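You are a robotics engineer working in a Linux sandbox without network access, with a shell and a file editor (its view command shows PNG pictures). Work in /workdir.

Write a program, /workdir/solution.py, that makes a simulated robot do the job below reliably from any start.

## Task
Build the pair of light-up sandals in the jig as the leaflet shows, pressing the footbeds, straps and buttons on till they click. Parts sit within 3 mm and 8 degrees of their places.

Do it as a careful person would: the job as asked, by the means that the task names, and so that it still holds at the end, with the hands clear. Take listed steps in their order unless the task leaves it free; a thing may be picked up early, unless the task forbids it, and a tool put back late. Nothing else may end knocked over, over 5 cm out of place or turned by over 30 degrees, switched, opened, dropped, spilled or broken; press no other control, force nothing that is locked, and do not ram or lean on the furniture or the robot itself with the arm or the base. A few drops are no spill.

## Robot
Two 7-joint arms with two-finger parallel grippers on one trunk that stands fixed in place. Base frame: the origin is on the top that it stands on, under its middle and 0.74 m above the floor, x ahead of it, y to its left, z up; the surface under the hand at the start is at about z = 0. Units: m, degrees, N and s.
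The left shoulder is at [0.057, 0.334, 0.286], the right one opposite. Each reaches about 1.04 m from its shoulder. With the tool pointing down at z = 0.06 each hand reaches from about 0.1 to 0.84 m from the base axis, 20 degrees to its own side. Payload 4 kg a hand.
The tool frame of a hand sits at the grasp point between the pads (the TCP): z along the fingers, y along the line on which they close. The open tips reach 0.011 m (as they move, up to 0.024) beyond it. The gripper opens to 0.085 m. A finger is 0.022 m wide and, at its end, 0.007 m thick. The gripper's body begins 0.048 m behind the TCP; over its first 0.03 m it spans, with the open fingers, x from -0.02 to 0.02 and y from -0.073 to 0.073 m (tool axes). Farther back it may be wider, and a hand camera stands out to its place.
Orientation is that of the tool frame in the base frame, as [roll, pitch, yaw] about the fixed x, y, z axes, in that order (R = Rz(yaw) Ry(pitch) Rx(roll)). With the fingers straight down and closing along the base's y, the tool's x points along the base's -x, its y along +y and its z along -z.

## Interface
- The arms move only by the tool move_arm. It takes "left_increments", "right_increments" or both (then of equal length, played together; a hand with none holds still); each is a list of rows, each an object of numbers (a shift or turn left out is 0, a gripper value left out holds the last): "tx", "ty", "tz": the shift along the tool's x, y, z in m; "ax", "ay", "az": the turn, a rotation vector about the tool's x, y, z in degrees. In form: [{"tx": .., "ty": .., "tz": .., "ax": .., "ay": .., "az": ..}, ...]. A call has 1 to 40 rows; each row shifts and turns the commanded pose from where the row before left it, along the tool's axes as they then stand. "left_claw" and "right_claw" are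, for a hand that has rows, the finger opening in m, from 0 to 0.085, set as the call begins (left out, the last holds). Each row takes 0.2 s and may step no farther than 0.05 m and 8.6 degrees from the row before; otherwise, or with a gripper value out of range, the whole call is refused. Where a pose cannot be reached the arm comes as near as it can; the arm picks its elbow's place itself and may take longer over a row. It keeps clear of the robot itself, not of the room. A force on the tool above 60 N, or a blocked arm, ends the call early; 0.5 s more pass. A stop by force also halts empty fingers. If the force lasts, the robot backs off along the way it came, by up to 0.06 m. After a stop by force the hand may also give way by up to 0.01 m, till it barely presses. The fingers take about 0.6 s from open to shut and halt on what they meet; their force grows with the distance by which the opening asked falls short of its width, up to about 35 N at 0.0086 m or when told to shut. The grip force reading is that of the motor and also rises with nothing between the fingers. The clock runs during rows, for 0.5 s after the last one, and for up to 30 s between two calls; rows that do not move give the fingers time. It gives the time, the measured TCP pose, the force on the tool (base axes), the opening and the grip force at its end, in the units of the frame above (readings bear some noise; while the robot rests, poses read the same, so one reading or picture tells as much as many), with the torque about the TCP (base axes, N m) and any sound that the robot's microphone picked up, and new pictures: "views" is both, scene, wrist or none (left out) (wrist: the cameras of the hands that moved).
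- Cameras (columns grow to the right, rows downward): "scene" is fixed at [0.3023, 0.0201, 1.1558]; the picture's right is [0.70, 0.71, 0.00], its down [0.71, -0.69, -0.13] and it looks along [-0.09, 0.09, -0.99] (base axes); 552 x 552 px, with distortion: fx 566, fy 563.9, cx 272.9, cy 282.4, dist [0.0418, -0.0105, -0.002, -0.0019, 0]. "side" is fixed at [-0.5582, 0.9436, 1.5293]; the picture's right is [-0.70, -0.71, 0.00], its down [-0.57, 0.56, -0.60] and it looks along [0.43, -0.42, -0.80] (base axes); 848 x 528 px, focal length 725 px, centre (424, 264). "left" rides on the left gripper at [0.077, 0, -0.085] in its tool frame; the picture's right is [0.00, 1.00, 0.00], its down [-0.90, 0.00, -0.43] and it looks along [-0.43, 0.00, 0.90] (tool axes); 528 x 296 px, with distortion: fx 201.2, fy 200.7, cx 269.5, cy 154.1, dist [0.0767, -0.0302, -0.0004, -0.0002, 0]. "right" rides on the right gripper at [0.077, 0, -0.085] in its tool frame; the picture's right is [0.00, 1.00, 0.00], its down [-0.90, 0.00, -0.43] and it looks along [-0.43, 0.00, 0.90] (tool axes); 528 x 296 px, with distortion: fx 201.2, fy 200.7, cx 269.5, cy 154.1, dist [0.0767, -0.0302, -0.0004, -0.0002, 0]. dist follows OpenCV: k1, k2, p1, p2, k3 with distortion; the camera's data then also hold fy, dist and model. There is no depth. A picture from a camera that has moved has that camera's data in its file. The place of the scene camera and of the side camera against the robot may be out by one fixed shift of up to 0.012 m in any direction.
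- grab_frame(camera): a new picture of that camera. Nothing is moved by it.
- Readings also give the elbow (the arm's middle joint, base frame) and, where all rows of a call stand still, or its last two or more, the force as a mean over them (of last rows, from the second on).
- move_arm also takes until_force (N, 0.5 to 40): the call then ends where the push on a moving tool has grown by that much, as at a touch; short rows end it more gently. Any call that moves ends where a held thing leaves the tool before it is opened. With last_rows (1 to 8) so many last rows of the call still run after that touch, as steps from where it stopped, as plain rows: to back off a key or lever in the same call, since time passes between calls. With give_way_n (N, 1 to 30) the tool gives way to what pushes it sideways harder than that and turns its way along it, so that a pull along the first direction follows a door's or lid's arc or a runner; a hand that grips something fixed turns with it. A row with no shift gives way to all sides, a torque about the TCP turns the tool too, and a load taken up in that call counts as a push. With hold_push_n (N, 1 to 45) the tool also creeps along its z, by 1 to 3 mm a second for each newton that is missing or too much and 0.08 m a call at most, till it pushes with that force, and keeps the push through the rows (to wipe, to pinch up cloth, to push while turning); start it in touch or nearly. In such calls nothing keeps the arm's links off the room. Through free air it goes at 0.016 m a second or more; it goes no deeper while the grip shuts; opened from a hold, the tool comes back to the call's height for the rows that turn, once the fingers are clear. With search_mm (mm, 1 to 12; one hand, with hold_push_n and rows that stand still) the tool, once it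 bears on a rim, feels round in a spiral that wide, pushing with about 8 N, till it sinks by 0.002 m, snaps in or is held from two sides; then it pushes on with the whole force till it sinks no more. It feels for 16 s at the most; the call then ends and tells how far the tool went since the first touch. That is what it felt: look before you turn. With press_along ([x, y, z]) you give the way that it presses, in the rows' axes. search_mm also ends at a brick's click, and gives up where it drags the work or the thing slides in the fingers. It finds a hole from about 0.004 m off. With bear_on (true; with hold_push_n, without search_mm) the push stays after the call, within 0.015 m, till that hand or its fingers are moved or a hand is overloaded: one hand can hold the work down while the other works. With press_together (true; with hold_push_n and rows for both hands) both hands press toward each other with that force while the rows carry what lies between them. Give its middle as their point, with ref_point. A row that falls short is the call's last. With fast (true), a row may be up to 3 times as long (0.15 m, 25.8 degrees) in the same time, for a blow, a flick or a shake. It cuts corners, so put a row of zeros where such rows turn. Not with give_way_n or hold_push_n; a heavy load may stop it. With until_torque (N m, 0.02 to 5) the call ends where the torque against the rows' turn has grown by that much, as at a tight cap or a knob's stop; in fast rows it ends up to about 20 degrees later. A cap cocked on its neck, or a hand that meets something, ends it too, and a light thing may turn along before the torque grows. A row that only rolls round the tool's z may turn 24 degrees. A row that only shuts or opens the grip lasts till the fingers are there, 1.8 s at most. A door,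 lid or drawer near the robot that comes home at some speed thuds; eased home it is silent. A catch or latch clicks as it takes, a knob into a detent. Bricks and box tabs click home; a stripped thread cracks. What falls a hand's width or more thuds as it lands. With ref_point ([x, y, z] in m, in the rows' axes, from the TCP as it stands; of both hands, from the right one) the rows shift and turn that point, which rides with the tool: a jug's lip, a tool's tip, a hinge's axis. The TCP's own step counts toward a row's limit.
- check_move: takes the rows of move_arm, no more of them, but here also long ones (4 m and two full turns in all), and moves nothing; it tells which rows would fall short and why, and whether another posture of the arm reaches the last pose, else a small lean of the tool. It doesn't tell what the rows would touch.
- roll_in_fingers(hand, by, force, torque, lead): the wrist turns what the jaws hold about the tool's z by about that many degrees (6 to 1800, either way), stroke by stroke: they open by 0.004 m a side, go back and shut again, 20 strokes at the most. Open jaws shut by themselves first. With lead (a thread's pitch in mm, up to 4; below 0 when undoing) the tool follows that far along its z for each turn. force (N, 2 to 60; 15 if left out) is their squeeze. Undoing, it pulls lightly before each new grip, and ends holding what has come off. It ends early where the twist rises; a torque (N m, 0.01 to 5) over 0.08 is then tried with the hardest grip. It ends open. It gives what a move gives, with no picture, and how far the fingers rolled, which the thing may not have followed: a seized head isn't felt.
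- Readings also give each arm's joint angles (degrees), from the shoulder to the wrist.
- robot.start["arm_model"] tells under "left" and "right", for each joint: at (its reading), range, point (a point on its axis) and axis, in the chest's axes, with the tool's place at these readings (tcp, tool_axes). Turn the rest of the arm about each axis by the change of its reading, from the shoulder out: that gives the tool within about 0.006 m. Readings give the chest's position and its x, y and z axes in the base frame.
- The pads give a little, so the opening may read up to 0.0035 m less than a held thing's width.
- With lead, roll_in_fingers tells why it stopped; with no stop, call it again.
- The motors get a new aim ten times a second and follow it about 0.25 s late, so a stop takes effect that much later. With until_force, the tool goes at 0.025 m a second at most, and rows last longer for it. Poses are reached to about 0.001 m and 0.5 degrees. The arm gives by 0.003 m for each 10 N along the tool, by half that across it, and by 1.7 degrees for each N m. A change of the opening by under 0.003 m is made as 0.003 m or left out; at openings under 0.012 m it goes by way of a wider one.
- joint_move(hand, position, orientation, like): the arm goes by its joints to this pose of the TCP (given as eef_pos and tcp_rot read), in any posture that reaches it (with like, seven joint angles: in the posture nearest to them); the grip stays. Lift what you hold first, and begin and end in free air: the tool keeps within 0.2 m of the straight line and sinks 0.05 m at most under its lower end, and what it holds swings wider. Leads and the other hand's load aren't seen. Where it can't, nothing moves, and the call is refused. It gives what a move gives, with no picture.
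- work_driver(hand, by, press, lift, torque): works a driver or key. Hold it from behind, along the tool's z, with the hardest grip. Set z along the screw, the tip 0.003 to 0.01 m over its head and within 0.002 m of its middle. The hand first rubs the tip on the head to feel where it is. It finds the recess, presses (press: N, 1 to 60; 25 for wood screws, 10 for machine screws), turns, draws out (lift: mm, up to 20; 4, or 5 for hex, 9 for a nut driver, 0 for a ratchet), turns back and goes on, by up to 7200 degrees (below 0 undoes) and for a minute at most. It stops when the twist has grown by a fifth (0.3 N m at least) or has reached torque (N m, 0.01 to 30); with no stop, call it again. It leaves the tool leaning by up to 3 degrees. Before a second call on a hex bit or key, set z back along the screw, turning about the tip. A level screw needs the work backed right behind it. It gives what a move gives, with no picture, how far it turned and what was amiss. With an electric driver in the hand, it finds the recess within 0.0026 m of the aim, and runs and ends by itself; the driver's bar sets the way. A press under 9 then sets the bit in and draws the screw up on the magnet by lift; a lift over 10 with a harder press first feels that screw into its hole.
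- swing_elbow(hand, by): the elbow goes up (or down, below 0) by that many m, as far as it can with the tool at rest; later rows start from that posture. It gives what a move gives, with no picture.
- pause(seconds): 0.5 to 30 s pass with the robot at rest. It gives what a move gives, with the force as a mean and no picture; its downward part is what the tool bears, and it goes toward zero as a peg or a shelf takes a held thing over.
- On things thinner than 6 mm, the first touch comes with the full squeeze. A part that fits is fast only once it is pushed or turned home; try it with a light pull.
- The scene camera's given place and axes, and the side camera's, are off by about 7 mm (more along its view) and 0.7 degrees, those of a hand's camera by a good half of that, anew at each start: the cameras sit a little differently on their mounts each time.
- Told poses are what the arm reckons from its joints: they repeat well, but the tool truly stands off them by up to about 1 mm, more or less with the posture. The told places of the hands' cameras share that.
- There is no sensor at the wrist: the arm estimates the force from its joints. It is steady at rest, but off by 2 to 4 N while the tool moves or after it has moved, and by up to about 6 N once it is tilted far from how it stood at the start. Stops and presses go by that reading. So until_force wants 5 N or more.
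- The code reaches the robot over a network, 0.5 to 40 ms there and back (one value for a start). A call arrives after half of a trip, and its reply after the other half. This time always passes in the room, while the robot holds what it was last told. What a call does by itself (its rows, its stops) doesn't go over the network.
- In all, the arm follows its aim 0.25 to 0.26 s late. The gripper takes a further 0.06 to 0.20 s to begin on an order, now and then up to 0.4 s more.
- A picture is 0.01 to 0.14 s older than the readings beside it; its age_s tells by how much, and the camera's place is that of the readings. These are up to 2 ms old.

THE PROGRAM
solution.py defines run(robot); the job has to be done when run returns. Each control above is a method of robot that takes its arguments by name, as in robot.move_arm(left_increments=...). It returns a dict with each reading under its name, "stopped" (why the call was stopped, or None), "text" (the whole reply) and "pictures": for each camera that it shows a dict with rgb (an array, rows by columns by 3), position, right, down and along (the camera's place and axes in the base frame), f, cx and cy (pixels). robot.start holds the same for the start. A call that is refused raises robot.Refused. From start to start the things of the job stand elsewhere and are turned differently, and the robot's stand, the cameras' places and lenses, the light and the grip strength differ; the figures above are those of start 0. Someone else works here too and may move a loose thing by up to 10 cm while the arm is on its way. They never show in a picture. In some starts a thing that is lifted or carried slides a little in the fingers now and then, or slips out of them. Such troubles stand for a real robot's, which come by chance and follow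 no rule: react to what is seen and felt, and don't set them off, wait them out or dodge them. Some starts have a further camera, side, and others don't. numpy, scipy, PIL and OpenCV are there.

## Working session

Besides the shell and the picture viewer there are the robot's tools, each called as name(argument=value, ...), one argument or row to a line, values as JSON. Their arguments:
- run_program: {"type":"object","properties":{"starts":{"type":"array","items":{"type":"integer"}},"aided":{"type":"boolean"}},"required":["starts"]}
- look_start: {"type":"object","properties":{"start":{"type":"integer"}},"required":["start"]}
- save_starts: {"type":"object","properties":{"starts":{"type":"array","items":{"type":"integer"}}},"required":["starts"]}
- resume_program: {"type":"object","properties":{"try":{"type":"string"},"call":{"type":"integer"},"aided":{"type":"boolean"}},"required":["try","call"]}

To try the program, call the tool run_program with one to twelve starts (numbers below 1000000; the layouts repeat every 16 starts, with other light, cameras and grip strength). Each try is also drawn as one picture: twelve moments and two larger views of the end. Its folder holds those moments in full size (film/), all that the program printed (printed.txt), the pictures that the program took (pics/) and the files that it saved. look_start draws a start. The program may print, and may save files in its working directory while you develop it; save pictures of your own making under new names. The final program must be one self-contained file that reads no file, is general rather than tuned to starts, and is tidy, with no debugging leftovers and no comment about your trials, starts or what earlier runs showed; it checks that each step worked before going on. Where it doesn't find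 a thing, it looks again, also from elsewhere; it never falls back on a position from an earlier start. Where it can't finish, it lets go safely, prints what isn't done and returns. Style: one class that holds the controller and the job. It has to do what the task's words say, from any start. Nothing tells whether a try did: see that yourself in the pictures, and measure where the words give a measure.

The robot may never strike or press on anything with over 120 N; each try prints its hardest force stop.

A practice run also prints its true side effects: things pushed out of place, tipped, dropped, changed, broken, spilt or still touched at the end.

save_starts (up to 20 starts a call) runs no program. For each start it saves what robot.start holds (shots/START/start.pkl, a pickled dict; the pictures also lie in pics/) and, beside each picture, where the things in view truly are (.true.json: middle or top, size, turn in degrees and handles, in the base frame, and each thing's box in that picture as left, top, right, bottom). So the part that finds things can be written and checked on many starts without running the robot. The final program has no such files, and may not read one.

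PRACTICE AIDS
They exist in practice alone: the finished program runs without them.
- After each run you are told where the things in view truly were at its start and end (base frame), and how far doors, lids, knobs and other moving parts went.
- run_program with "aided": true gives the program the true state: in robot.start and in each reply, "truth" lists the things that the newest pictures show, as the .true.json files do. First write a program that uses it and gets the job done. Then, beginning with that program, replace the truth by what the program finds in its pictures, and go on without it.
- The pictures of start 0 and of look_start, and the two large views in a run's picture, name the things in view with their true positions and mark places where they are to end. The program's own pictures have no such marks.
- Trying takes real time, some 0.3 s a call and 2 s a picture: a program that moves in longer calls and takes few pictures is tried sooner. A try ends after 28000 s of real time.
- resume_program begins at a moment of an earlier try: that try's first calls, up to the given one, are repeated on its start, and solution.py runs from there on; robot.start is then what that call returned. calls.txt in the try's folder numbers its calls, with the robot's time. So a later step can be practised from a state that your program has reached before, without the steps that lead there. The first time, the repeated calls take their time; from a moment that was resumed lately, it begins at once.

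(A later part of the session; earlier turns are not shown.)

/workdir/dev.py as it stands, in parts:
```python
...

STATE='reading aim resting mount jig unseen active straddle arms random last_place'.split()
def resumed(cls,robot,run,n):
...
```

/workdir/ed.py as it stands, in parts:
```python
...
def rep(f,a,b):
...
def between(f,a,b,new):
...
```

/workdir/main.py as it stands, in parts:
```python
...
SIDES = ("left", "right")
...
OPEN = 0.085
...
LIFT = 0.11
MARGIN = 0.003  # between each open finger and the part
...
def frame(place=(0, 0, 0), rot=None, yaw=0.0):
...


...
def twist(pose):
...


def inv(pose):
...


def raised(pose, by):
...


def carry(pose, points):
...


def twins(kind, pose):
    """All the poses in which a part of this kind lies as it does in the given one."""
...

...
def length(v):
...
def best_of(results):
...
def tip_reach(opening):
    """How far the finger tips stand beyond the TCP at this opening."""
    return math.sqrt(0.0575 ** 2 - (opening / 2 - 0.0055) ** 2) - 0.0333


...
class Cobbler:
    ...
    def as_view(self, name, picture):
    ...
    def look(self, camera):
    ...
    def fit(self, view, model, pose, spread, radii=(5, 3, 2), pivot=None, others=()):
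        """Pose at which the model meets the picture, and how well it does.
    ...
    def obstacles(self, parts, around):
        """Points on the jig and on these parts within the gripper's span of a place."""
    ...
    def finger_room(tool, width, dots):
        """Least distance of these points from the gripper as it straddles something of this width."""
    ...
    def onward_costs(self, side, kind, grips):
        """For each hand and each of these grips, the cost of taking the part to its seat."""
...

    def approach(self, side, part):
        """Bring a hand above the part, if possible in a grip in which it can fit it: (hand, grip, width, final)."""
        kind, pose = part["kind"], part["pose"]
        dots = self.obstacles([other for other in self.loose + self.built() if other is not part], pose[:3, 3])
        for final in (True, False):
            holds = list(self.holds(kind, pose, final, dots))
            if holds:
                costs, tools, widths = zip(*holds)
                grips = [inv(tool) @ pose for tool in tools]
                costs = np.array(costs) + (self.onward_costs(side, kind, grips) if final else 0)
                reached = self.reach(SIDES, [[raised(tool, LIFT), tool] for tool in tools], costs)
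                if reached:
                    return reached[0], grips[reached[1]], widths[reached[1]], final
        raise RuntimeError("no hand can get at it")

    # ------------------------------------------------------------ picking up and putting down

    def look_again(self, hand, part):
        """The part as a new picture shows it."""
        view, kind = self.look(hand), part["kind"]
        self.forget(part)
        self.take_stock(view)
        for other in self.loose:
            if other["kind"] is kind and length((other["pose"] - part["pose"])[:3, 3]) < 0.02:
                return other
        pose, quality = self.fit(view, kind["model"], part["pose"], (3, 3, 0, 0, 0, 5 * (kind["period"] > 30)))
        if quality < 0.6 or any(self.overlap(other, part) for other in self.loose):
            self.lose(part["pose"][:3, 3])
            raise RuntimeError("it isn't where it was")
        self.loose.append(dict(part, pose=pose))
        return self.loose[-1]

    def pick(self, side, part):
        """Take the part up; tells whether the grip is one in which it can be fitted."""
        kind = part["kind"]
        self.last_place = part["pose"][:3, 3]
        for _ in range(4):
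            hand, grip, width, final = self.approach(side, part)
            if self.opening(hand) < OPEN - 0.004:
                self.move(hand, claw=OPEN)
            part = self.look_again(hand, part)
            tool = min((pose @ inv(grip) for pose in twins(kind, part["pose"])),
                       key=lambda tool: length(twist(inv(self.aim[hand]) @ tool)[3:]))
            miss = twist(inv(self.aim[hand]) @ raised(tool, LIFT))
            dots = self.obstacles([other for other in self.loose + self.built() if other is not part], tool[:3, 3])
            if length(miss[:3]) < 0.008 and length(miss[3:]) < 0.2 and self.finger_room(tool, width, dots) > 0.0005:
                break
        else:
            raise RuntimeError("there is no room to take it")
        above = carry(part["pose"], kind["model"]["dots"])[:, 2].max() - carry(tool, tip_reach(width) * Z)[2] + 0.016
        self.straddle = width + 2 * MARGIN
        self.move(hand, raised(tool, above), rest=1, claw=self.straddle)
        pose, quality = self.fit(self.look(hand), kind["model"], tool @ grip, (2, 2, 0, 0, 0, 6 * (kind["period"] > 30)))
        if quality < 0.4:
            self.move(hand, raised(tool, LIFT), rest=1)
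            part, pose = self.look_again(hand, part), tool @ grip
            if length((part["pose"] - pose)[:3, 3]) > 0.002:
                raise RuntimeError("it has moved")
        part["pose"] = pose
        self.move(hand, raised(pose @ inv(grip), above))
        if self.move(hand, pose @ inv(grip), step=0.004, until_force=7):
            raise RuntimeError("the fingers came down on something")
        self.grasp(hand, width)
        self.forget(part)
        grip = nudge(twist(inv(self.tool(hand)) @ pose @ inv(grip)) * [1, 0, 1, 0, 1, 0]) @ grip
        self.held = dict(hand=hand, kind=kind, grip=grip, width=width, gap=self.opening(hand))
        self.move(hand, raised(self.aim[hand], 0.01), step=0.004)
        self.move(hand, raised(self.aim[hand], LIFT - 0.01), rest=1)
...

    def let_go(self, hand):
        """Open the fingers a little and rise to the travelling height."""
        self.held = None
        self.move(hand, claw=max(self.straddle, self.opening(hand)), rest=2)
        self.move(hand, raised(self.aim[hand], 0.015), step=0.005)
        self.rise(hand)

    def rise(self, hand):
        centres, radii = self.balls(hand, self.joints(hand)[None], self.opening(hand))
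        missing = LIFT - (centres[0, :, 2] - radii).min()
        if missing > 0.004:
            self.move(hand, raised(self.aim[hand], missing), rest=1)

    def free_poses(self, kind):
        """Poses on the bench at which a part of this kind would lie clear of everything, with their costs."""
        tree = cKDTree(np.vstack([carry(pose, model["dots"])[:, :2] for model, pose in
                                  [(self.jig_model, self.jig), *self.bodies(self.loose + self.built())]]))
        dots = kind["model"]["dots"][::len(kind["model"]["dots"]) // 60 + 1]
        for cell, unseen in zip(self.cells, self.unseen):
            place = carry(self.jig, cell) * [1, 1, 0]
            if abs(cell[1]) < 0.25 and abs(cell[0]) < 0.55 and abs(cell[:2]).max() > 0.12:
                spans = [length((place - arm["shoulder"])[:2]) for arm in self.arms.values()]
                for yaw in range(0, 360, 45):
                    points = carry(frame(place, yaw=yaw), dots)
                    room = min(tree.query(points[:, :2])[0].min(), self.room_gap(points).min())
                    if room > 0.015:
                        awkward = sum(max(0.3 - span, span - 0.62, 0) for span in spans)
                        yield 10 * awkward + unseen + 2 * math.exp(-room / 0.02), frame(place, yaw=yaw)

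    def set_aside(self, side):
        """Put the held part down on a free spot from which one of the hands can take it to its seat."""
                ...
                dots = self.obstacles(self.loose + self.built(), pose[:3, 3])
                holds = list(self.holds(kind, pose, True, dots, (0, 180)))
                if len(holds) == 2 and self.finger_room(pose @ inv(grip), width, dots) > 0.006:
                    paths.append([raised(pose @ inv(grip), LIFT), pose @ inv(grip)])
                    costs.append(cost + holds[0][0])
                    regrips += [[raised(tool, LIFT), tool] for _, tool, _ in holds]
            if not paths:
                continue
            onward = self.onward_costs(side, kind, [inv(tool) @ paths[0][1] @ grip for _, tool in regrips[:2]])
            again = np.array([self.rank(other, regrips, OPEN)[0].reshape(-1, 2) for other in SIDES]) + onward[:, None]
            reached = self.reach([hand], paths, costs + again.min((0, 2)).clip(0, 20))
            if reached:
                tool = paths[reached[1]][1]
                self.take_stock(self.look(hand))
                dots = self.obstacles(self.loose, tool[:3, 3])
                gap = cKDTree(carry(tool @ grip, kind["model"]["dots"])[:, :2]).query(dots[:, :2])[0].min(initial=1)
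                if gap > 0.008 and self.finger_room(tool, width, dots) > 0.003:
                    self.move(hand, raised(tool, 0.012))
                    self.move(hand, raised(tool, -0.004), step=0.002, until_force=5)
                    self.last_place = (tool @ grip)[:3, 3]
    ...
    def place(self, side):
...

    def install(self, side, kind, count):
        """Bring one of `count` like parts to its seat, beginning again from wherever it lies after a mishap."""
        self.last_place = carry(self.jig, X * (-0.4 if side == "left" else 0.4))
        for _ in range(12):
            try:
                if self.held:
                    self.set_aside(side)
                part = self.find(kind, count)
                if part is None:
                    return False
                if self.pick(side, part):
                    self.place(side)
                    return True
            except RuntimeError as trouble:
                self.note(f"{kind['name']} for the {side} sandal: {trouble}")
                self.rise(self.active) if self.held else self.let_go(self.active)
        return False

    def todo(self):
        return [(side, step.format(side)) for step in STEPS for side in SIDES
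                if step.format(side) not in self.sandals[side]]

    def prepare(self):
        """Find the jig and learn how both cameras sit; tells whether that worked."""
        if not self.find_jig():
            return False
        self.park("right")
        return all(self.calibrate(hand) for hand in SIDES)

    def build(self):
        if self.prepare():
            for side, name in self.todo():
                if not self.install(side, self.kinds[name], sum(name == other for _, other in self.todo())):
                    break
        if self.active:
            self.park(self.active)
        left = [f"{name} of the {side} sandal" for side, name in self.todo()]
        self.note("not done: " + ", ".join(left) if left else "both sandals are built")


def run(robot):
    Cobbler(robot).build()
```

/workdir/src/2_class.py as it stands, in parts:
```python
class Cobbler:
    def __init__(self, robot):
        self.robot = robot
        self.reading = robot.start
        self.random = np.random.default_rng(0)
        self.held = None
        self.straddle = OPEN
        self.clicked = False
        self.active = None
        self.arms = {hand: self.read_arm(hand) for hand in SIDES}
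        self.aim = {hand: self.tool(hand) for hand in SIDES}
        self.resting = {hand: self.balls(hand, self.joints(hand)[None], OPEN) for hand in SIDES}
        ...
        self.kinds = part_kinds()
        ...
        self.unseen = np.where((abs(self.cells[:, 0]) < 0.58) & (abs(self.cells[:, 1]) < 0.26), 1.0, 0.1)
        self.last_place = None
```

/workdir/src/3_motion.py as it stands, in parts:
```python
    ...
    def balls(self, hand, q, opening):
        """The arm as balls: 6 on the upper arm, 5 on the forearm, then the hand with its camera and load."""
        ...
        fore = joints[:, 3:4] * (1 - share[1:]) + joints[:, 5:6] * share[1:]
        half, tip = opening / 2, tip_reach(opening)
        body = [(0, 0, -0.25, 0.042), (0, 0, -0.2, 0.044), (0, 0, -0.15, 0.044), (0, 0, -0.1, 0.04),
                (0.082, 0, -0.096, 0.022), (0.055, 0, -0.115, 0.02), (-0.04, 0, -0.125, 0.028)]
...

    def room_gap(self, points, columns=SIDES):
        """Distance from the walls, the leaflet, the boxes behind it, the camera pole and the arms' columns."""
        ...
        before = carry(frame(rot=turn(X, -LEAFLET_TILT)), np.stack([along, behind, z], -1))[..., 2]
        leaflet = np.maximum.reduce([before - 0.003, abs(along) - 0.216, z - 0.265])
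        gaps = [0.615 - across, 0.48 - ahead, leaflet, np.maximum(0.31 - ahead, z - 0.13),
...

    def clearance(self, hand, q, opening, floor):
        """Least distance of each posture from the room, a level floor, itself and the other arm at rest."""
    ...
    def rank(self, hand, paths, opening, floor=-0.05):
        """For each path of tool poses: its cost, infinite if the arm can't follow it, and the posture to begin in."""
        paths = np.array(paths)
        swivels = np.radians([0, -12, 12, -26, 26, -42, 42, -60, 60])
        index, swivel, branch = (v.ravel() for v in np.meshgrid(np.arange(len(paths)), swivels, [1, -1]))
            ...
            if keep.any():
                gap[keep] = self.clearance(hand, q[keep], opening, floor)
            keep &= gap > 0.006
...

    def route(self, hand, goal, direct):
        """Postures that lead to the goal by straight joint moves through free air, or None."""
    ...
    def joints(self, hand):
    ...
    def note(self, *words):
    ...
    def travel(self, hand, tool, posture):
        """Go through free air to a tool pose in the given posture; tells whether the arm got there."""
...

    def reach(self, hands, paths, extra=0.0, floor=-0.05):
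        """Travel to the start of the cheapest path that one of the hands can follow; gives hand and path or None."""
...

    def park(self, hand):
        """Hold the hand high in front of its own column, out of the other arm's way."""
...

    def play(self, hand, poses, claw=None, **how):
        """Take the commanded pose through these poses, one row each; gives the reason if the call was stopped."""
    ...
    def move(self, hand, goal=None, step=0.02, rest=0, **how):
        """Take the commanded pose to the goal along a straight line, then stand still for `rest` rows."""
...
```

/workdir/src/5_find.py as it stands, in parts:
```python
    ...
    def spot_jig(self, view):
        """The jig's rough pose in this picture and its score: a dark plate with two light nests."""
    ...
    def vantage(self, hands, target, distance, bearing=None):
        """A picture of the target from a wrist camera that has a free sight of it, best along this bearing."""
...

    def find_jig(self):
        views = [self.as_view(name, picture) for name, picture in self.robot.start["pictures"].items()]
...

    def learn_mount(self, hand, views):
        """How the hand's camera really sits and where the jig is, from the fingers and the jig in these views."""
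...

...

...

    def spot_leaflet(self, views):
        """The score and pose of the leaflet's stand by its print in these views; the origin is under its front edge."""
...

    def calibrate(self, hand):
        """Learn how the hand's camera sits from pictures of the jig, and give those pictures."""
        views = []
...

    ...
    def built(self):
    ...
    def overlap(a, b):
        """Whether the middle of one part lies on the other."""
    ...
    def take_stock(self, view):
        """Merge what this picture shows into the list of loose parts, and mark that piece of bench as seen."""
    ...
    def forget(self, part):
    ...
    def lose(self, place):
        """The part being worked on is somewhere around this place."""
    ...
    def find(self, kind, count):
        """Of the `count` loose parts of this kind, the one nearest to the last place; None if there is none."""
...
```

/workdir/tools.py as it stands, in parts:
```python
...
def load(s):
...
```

View /workdir/tmp/a.png

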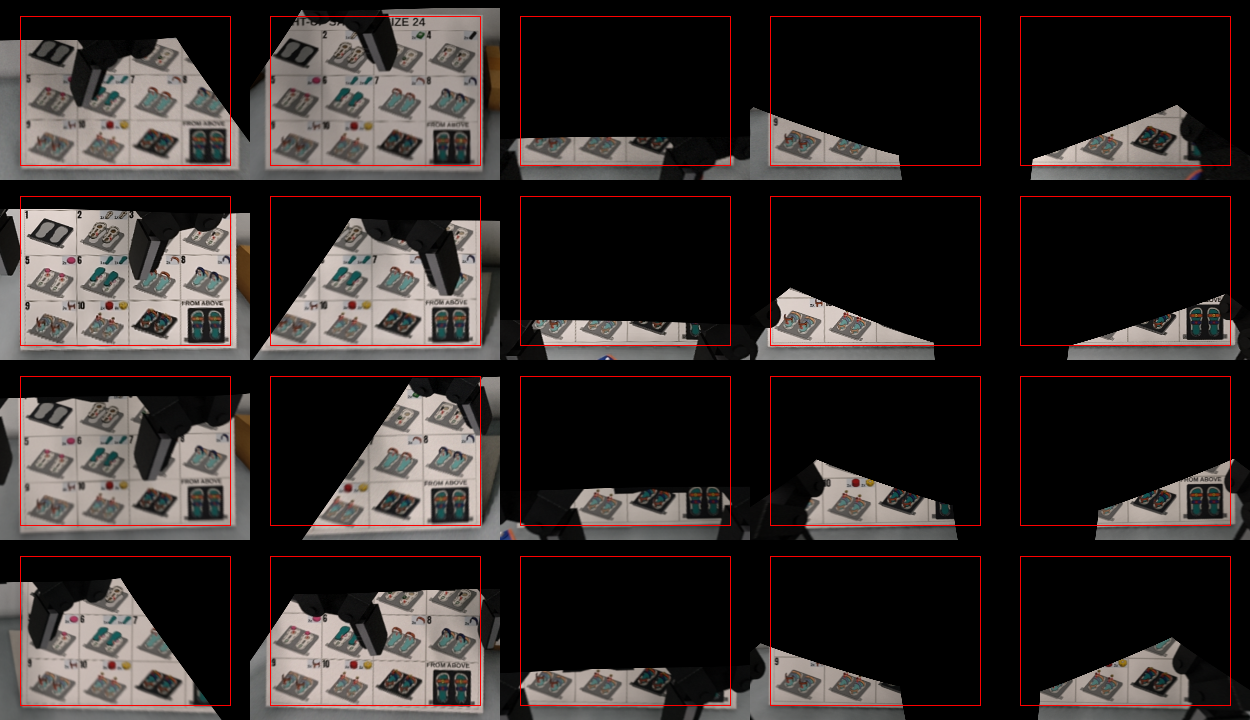

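```bash
cd /workdir; cat > tmp/e.py <<'EOF'
from ed import *
rep('3_motion.py','''np.maximum.reduce([before - 0.003, abs(along) - 0.216, z - 0.265])''','''np.maximum.reduce([before - 0.008, abs(along) - 0.222, z - 0.275])''')
rep('1_head.py','return math.sqrt(0.0575 ** 2','return np.sqrt(0.0575 ** 2')
between('3_motion.py','        half, tip = opening / 2, tip_reach(opening)\n','    def room_gap','''        body = [(0, side * y, z, r) for side in (-1, 1) for y, z, r in ((0.012, -0.045, 0.017), (0.002, -0.011, 0.011))]
        body += [(0, 0, -0.25, 0.042), (0, 0, -0.2, 0.044), (0, 0, -0.15, 0.044), (0, 0, -0.1, 0.04),
                 (0.082, 0, -0.096, 0.022), (0.055, 0, -0.115, 0.02), (-0.04, 0, -0.125, 0.028)]
        for side in (-1, 1):
            body += [(0.05, side * 0.022, -0.165, 0.028), (0, side * 0.05, -0.062, 0.024)]
        if self.held and self.held["hand"] == hand:
            dots = self.held["kind"]["model"]["dots"]
            body += [(*dot, 0.002) for dot in carry(self.held["grip"], dots[::len(dots) // 16 + 1])]
        body, opening = np.array(body), np.reshape(opening, (-1, 1, 1))
        centres = np.tile(body[:, :3], (len(q), 1, 1))
        centres[:, :4] += np.sign(body[:4, :3]) * Y * opening / 2 + Z * tip_reach(opening)
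        centres = centres @ tools[:, :3, :3].transpose(0, 2, 1) + tools[:, None, :3, 3]
        radii = np.r_[0.06, 0.05, 0.047, 0.047, 0.05, 0.062, 0.046, 0.044, 0.04, 0.04, 0.052, body[:, 3]]
        return np.concatenate([upper, fore, centres], 1), radii

''')
rep('3_motion.py','''        paths = np.array(paths)
''','''        paths, opening = np.array(paths), np.broadcast_to(opening, len(paths))
''')
rep('3_motion.py','self.clearance(hand, q[keep], opening, floor)','self.clearance(hand, q[keep], opening[index[keep]], floor)')
between('3_motion.py','    def reach(','    def park(','''    def reach(self, hands, paths, extra=0.0, floor=-0.05, openings=None):
        """Travel to the start of the cheapest path that one of the hands can follow; gives hand and path or None."""
        options = []
        for hand, more in zip(hands, np.broadcast_to(extra, (len(hands), len(paths)))):
            costs, starts = self.rank(hand, paths, self.opening(hand) if openings is None else openings, floor)
            costs = costs + more + 0.4 * (hand != self.active)
            options += [(costs[i], hand, i, starts[i]) for i in np.flatnonzero(np.isfinite(costs))]
        for _, hand, index, posture in sorted(options, key=lambda option: option[0])[:6]:
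            if openings is not None and self.clearance(hand, posture[None], self.opening(hand), floor)[0] < 0.01:
                self.move(hand, claw=min(openings[index], self.opening(hand)), rest=3)
            if self.travel(hand, paths[index][0], posture):
                return hand, index
        return None

''')
between('5_find.py','    def find_jig(','    def learn_mount(','''    def find_jig(self, views):
        for attempt in range(5):
            score, pose = best_of([self.spot_jig(view) for view in views])
            self.jig = frame([0.22, 0, 0], yaw=-90) if pose is None else pose
            self.leaflet = self.jig @ frame(0.11 * Y)
            if score > 0.4:
                return
            view = self.vantage(["left"], np.array([0.15, 0.15 * (-1) ** attempt, 0]), 0.5, 45 * attempt)
            views = [self.look("scene")] + [view] * (view is not None)
        raise RuntimeError("the jig isn't to be seen")

''')
rep('5_find.py','''    def calibrate(self, hand):
''','''    def find_leaflet(self, views):
        """Place the leaflet by these views, or else by new ones; gives the views that it took."""
        for bearing in (0, 90, -90, 0):
            score, pose = self.spot_leaflet(views)
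            if score > 0.33:
                self.leaflet = pose
                return views
            view = self.vantage(SIDES, carry(self.jig, np.array([0.02, 0.15, 0.29])), 0.2, bearing)
            views = views + [view] * (view is not None)
        raise RuntimeError("the leaflet isn't to be seen")

    def calibrate(self, hand):
''')
between('7_place.py','    def install(','    def todo(','''    def install(self, side, kind, count):
        """Bring one of `count` like parts to its seat, beginning again from wherever it lies after a mishap."""
        self.last_place, self.shunned = carry(self.jig, X * (-0.4 if side == "left" else 0.4)), []
        for _ in range(14):
            try:
                self.get_clear()
                if self.held:
                    self.set_aside(side)
                part = self.find(kind, count)
                if part is None:
                    break
                if self.pick(side, part):
                    return self.place(side)
            except RuntimeError as trouble:
                self.note(f"{kind['name']} for the {side} sandal: {trouble}")
        raise RuntimeError(f"the {kind['name']} for the {side} sandal couldn't be fitted")

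''')
between('7_place.py','    def prepare(',None,'''    def prepare(self):
        """Find the jig and the leaflet, and learn how both hands' cameras sit."""
        views = [self.as_view(name, picture) for name, picture in self.robot.start["pictures"].items()]
        self.find_jig(views)
        views = self.find_leaflet([view for view in views if view["name"] in SIDES])
        self.park("right")
        close_ups = self.calibrate("left") + self.calibrate("right")
        self.find_leaflet([dict(view, camera=view["tool"] @ self.mount[view["name"]]) for view in views])
        for view in close_ups:
            self.take_stock(view)

    def finish(self):
        """Put down what is still in the hand, and take the hands clear."""
        for _ in range(3):
            try:
                self.get_clear()
                if self.held:
                    self.set_aside(None)
                return self.active and self.park(self.active)
            except RuntimeError as trouble:
                self.note(trouble)

    def build(self):
        try:
            self.prepare()
            for side, name in self.todo():
                self.install(side, self.kinds[name], sum(name == other for _, other in self.todo()))
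        except RuntimeError as trouble:
            self.note(trouble)
        self.finish()
        left = [f"{name} of the {side} sandal" for side, name in self.todo()]
        self.note("not done: " + ", ".join(left) if left else "both sandals are built")


''')
rep('2_class.py','        self.last_place = None\n','        self.last_place = None\n        self.shunned = []\n')
between('6_pick.py','    def approach(','    # ------------------------------------------------------------ picking','''    def approach(self, side, part):
        """Bring a hand above the part, if possible in a grip in which it can fit it: (hand, grip, width, final)."""
        kind, pose = part["kind"], part["pose"]
        dots = self.obstacles([other for other in self.loose + self.built() if other is not part], pose[:3, 3])
        for final in (True, False):
            holds = [hold for hold in self.holds(kind, pose, final, dots)
                     if all(length(twist(inv(hold[1]) @ tool) * np.repeat([20, 1], 3)) > 0.3 for tool in self.shunned)]
            if holds:
                costs, tools, widths = zip(*holds)
                grips = [inv(tool) @ pose for tool in tools]
                costs = np.array(costs) + (self.onward_costs(side, kind, grips) if final else 0)
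                reached = self.reach(SIDES, [[raised(tool, LIFT), tool] for tool in tools], costs,
                                     openings=np.array(widths) + 2 * MARGIN)
                if reached:
                    return reached[0], grips[reached[1]], widths[reached[1]], final
        self.shunned = []
        self.forget(part)
        self.lose(pose[:3, 3])
        raise RuntimeError("no hand can get at it")

''')
between('6_pick.py','    def look_again(','        part["pose"] = pose\n','''    def look_again(self, hand, part):
        """The part as a new picture shows it, or None."""
        view, kind = self.look(hand), part["kind"]
        self.forget(part)
        self.take_stock(view)
        for other in self.loose:
            if other["kind"] is kind and length((other["pose"] - part["pose"])[:3, 3]) < 0.02:
                return other
        pose, quality = self.fit(view, kind["model"], part["pose"], (3, 3, 0, 0, 0, 5 * (kind["period"] > 30)))
        if quality < 0.6 or any(self.overlap(other, part) for other in self.loose):
            return None
        self.loose.append(dict(part, pose=pose))
        return self.loose[-1]

    def hover(self, side, part):
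        """Hold open fingers above the part, seen anew if it can be: (part, hand, grip, width, final)."""
        for _ in range(4):
            hand, grip, width, final = self.approach(side, part)
            self.straddle = width + 2 * MARGIN
            self.move(hand, claw=self.straddle, rest=2)
            seen = self.look_again(hand, part)
            if seen is None and any(self.overlap(other, part) for other in self.loose):
                break
            part = seen or part
            part["pose"] = min(twins(part["kind"], part["pose"]),
                               key=lambda pose: length(twist(inv(self.aim[hand] @ grip) @ pose)[3:]))
            tool = part["pose"] @ inv(grip)
            miss = twist(inv(self.aim[hand]) @ raised(tool, LIFT))
            dots = self.obstacles([other for other in self.loose + self.built() if other is not part], tool[:3, 3])
            if length(miss[:3]) < 0.008 and length(miss[3:]) < 0.2 and self.finger_room(tool, width, dots) > 0.0005:
                return part, hand, grip, width, final
        self.lose(part["pose"][:3, 3])
        raise RuntimeError("it isn't where it was")

    def pick(self, side, part):
        """Take the part up; tells whether the grip is one in which it can be fitted."""
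        self.last_place = part["pose"][:3, 3]
        part, hand, grip, width, final = self.hover(side, part)
        kind, tool, sure = part["kind"], part["pose"] @ inv(grip), any(part is other for other in self.loose)
        self.shunned.append(tool)
        above = carry(part["pose"], kind["model"]["dots"])[:, 2].max() - carry(tool, tip_reach(width) * Z)[2] + 0.016
        if self.move(hand, raised(tool, above), rest=1, **({} if sure else {"until_force": 7})):
            raise RuntimeError("the fingers came down on something")
        pose, quality = self.fit(self.look(hand), kind["model"], part["pose"],
                                 (2, 2, 0, 0, 0, 6 * (kind["period"] > 30)), (5, 3, 2) if sure else (8, 5, 3, 2))
        if quality < (0.4 if sure else 0.55):
            self.move(hand, raised(tool, LIFT), rest=1)
            pose, part = part["pose"], sure and self.look_again(hand, part)
            if not part or length((part["pose"] - pose)[:3, 3]) > 0.002:
                self.lose(pose[:3, 3])
                raise RuntimeError("it isn't where it was")
''')
between('6_pick.py','    def let_go(','    def free_poses(','''    def let_go(self, hand):
        self.held = None
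        self.move(hand, claw=max(self.straddle, self.opening(hand)), rest=2)
        self.rise(hand)

    def rise(self, hand):
        """Go straight up, slowly at first, to the height for travelling."""
        centres, radii = self.balls(hand, self.joints(hand)[None], self.opening(hand))
        missing = LIFT - (centres[0, :, 2] - radii).min()
        if missing > 0.006:
            heights = np.r_[0.004, 0.009, 0.015, np.arange(0.03, missing, 0.02), missing, missing].clip(0, missing)
            self.play(hand, [raised(self.aim[hand], height) for height in heights])

    def get_clear(self):
        """Free the working hand from whatever it was doing; it keeps what it holds properly."""
        if self.active and not self.held and self.reading[self.active + "_finger_force"] > 1:
            self.let_go(self.active)
        elif self.active:
            self.rise(self.active)

''')
rep('6_pick.py','''            onward = self.onward_costs(side, kind, [inv(tool) @ paths[0][1] @ grip for _, tool in regrips[:2]])
            again = np.array([self.rank(other, regrips, OPEN)[0].reshape(-1, 2) for other in SIDES]) + onward[:, None]
            reached = self.reach([hand], paths, costs + again.min((0, 2)).clip(0, 20))
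''','''            if side:
                onward = self.onward_costs(side, kind, [inv(tool) @ paths[0][1] @ grip for _, tool in regrips[:2]])
                again = np.array([self.rank(other, regrips, OPEN)[0].reshape(-1, 2) for other in SIDES])
                costs = costs + (again + onward[:, None]).min((0, 2)).clip(0, 20)
            reached = self.reach([hand], paths, np.array(costs))
''')
EOF
./py tmp/e.py; python3 build.py; sed -i "s/STATE='reading aim resting mount jig /STATE='reading aim resting mount jig leaflet /" dev.py; python3 -m pyflakes main.py 2>/dev/null; grep -n "def fit" -B2 -A3 dev.py | head -5; cat > sim.py <<'EOF'
"""Kinematic dry run: a fake robot that replays nothing, to catch exceptions up to the first picture."""
import sys,types,numpy as np,tools,dev
from main import *
for s in map(int,sys.argv[1:]):
    st=tools.load(s); c=Cobbler(types.SimpleNamespace(start=st))
    views=[c.as_view(n,p) for n,p in st['pictures'].items()]; c.find_jig(views); c.find_leaflet([v for v in views if v['name'] in SIDES])
    got=[]; c.travel=lambda h,t,q:(got.append(c.route(h,q,True)),True)[1]; c.look=lambda h:1
    c.park('right'); print(s,[c.vantage([h],c.jig[:3,3],0.25,b) for h in SIDES for b in (0,100,-100)],[None if g is None else len(g) for g in got])
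EOF
./py sim.py 0 5 11 14
```

```text
70-            base.note(s,f'#{s.robot.n}',*[str(x)[:130] for x in a]); s.notes=getattr(s,'notes',0)+1
71-            if s.notes>s.patience: raise End()
72:        def fit(s,view,model,pose,spread,*a,**k):
73-            P,q=base.fit(s,view,model,pose,spread,*a,**k)
74-            who=sys._getframe(1).f_code.co_name
0 [1, 1, 1, 1, 1, 1] [2, 1, 1, 1, 1, 1, 1]
5 [1, 1, 1, 1, 1, 1] [1, 1, 1, 1, 2, 1, 1]
11 [1, 1, 1, 1, 1, 1] [1, 1, 1, 1, 1, 1, 1]
14 [1, 1, 1, 1, 1, 1] [1, 1, 1, 1, 1, 1, 1]
```

```bash
cd /workdir && ls && wc -l src/*.py && cat solution.py
```

```text
__pycache__
build.py
dev.py
ed.py
fv.py
main.py
old
pics
py
rect.py
rl.py
runs
shots
sim.py
so.py
solution.py
src
start0
t3.py
t4.py
t6.py
t7.py
t8.py
t9.py
tmp
tools.py
  348 src/1_head.py
   24 src/2_class.py
  275 src/3_motion.py
  199 src/4_vision.py
  278 src/5_find.py
  241 src/6_pick.py
  139 src/7_place.py
    3 src/9_end.py
 1507 total
import sys; sys.path.insert(0,'/workdir')
from main import *
import dev
def run(robot):
    dev.go(dev.traced(Cobbler)(dev.Recorder(robot)))
```

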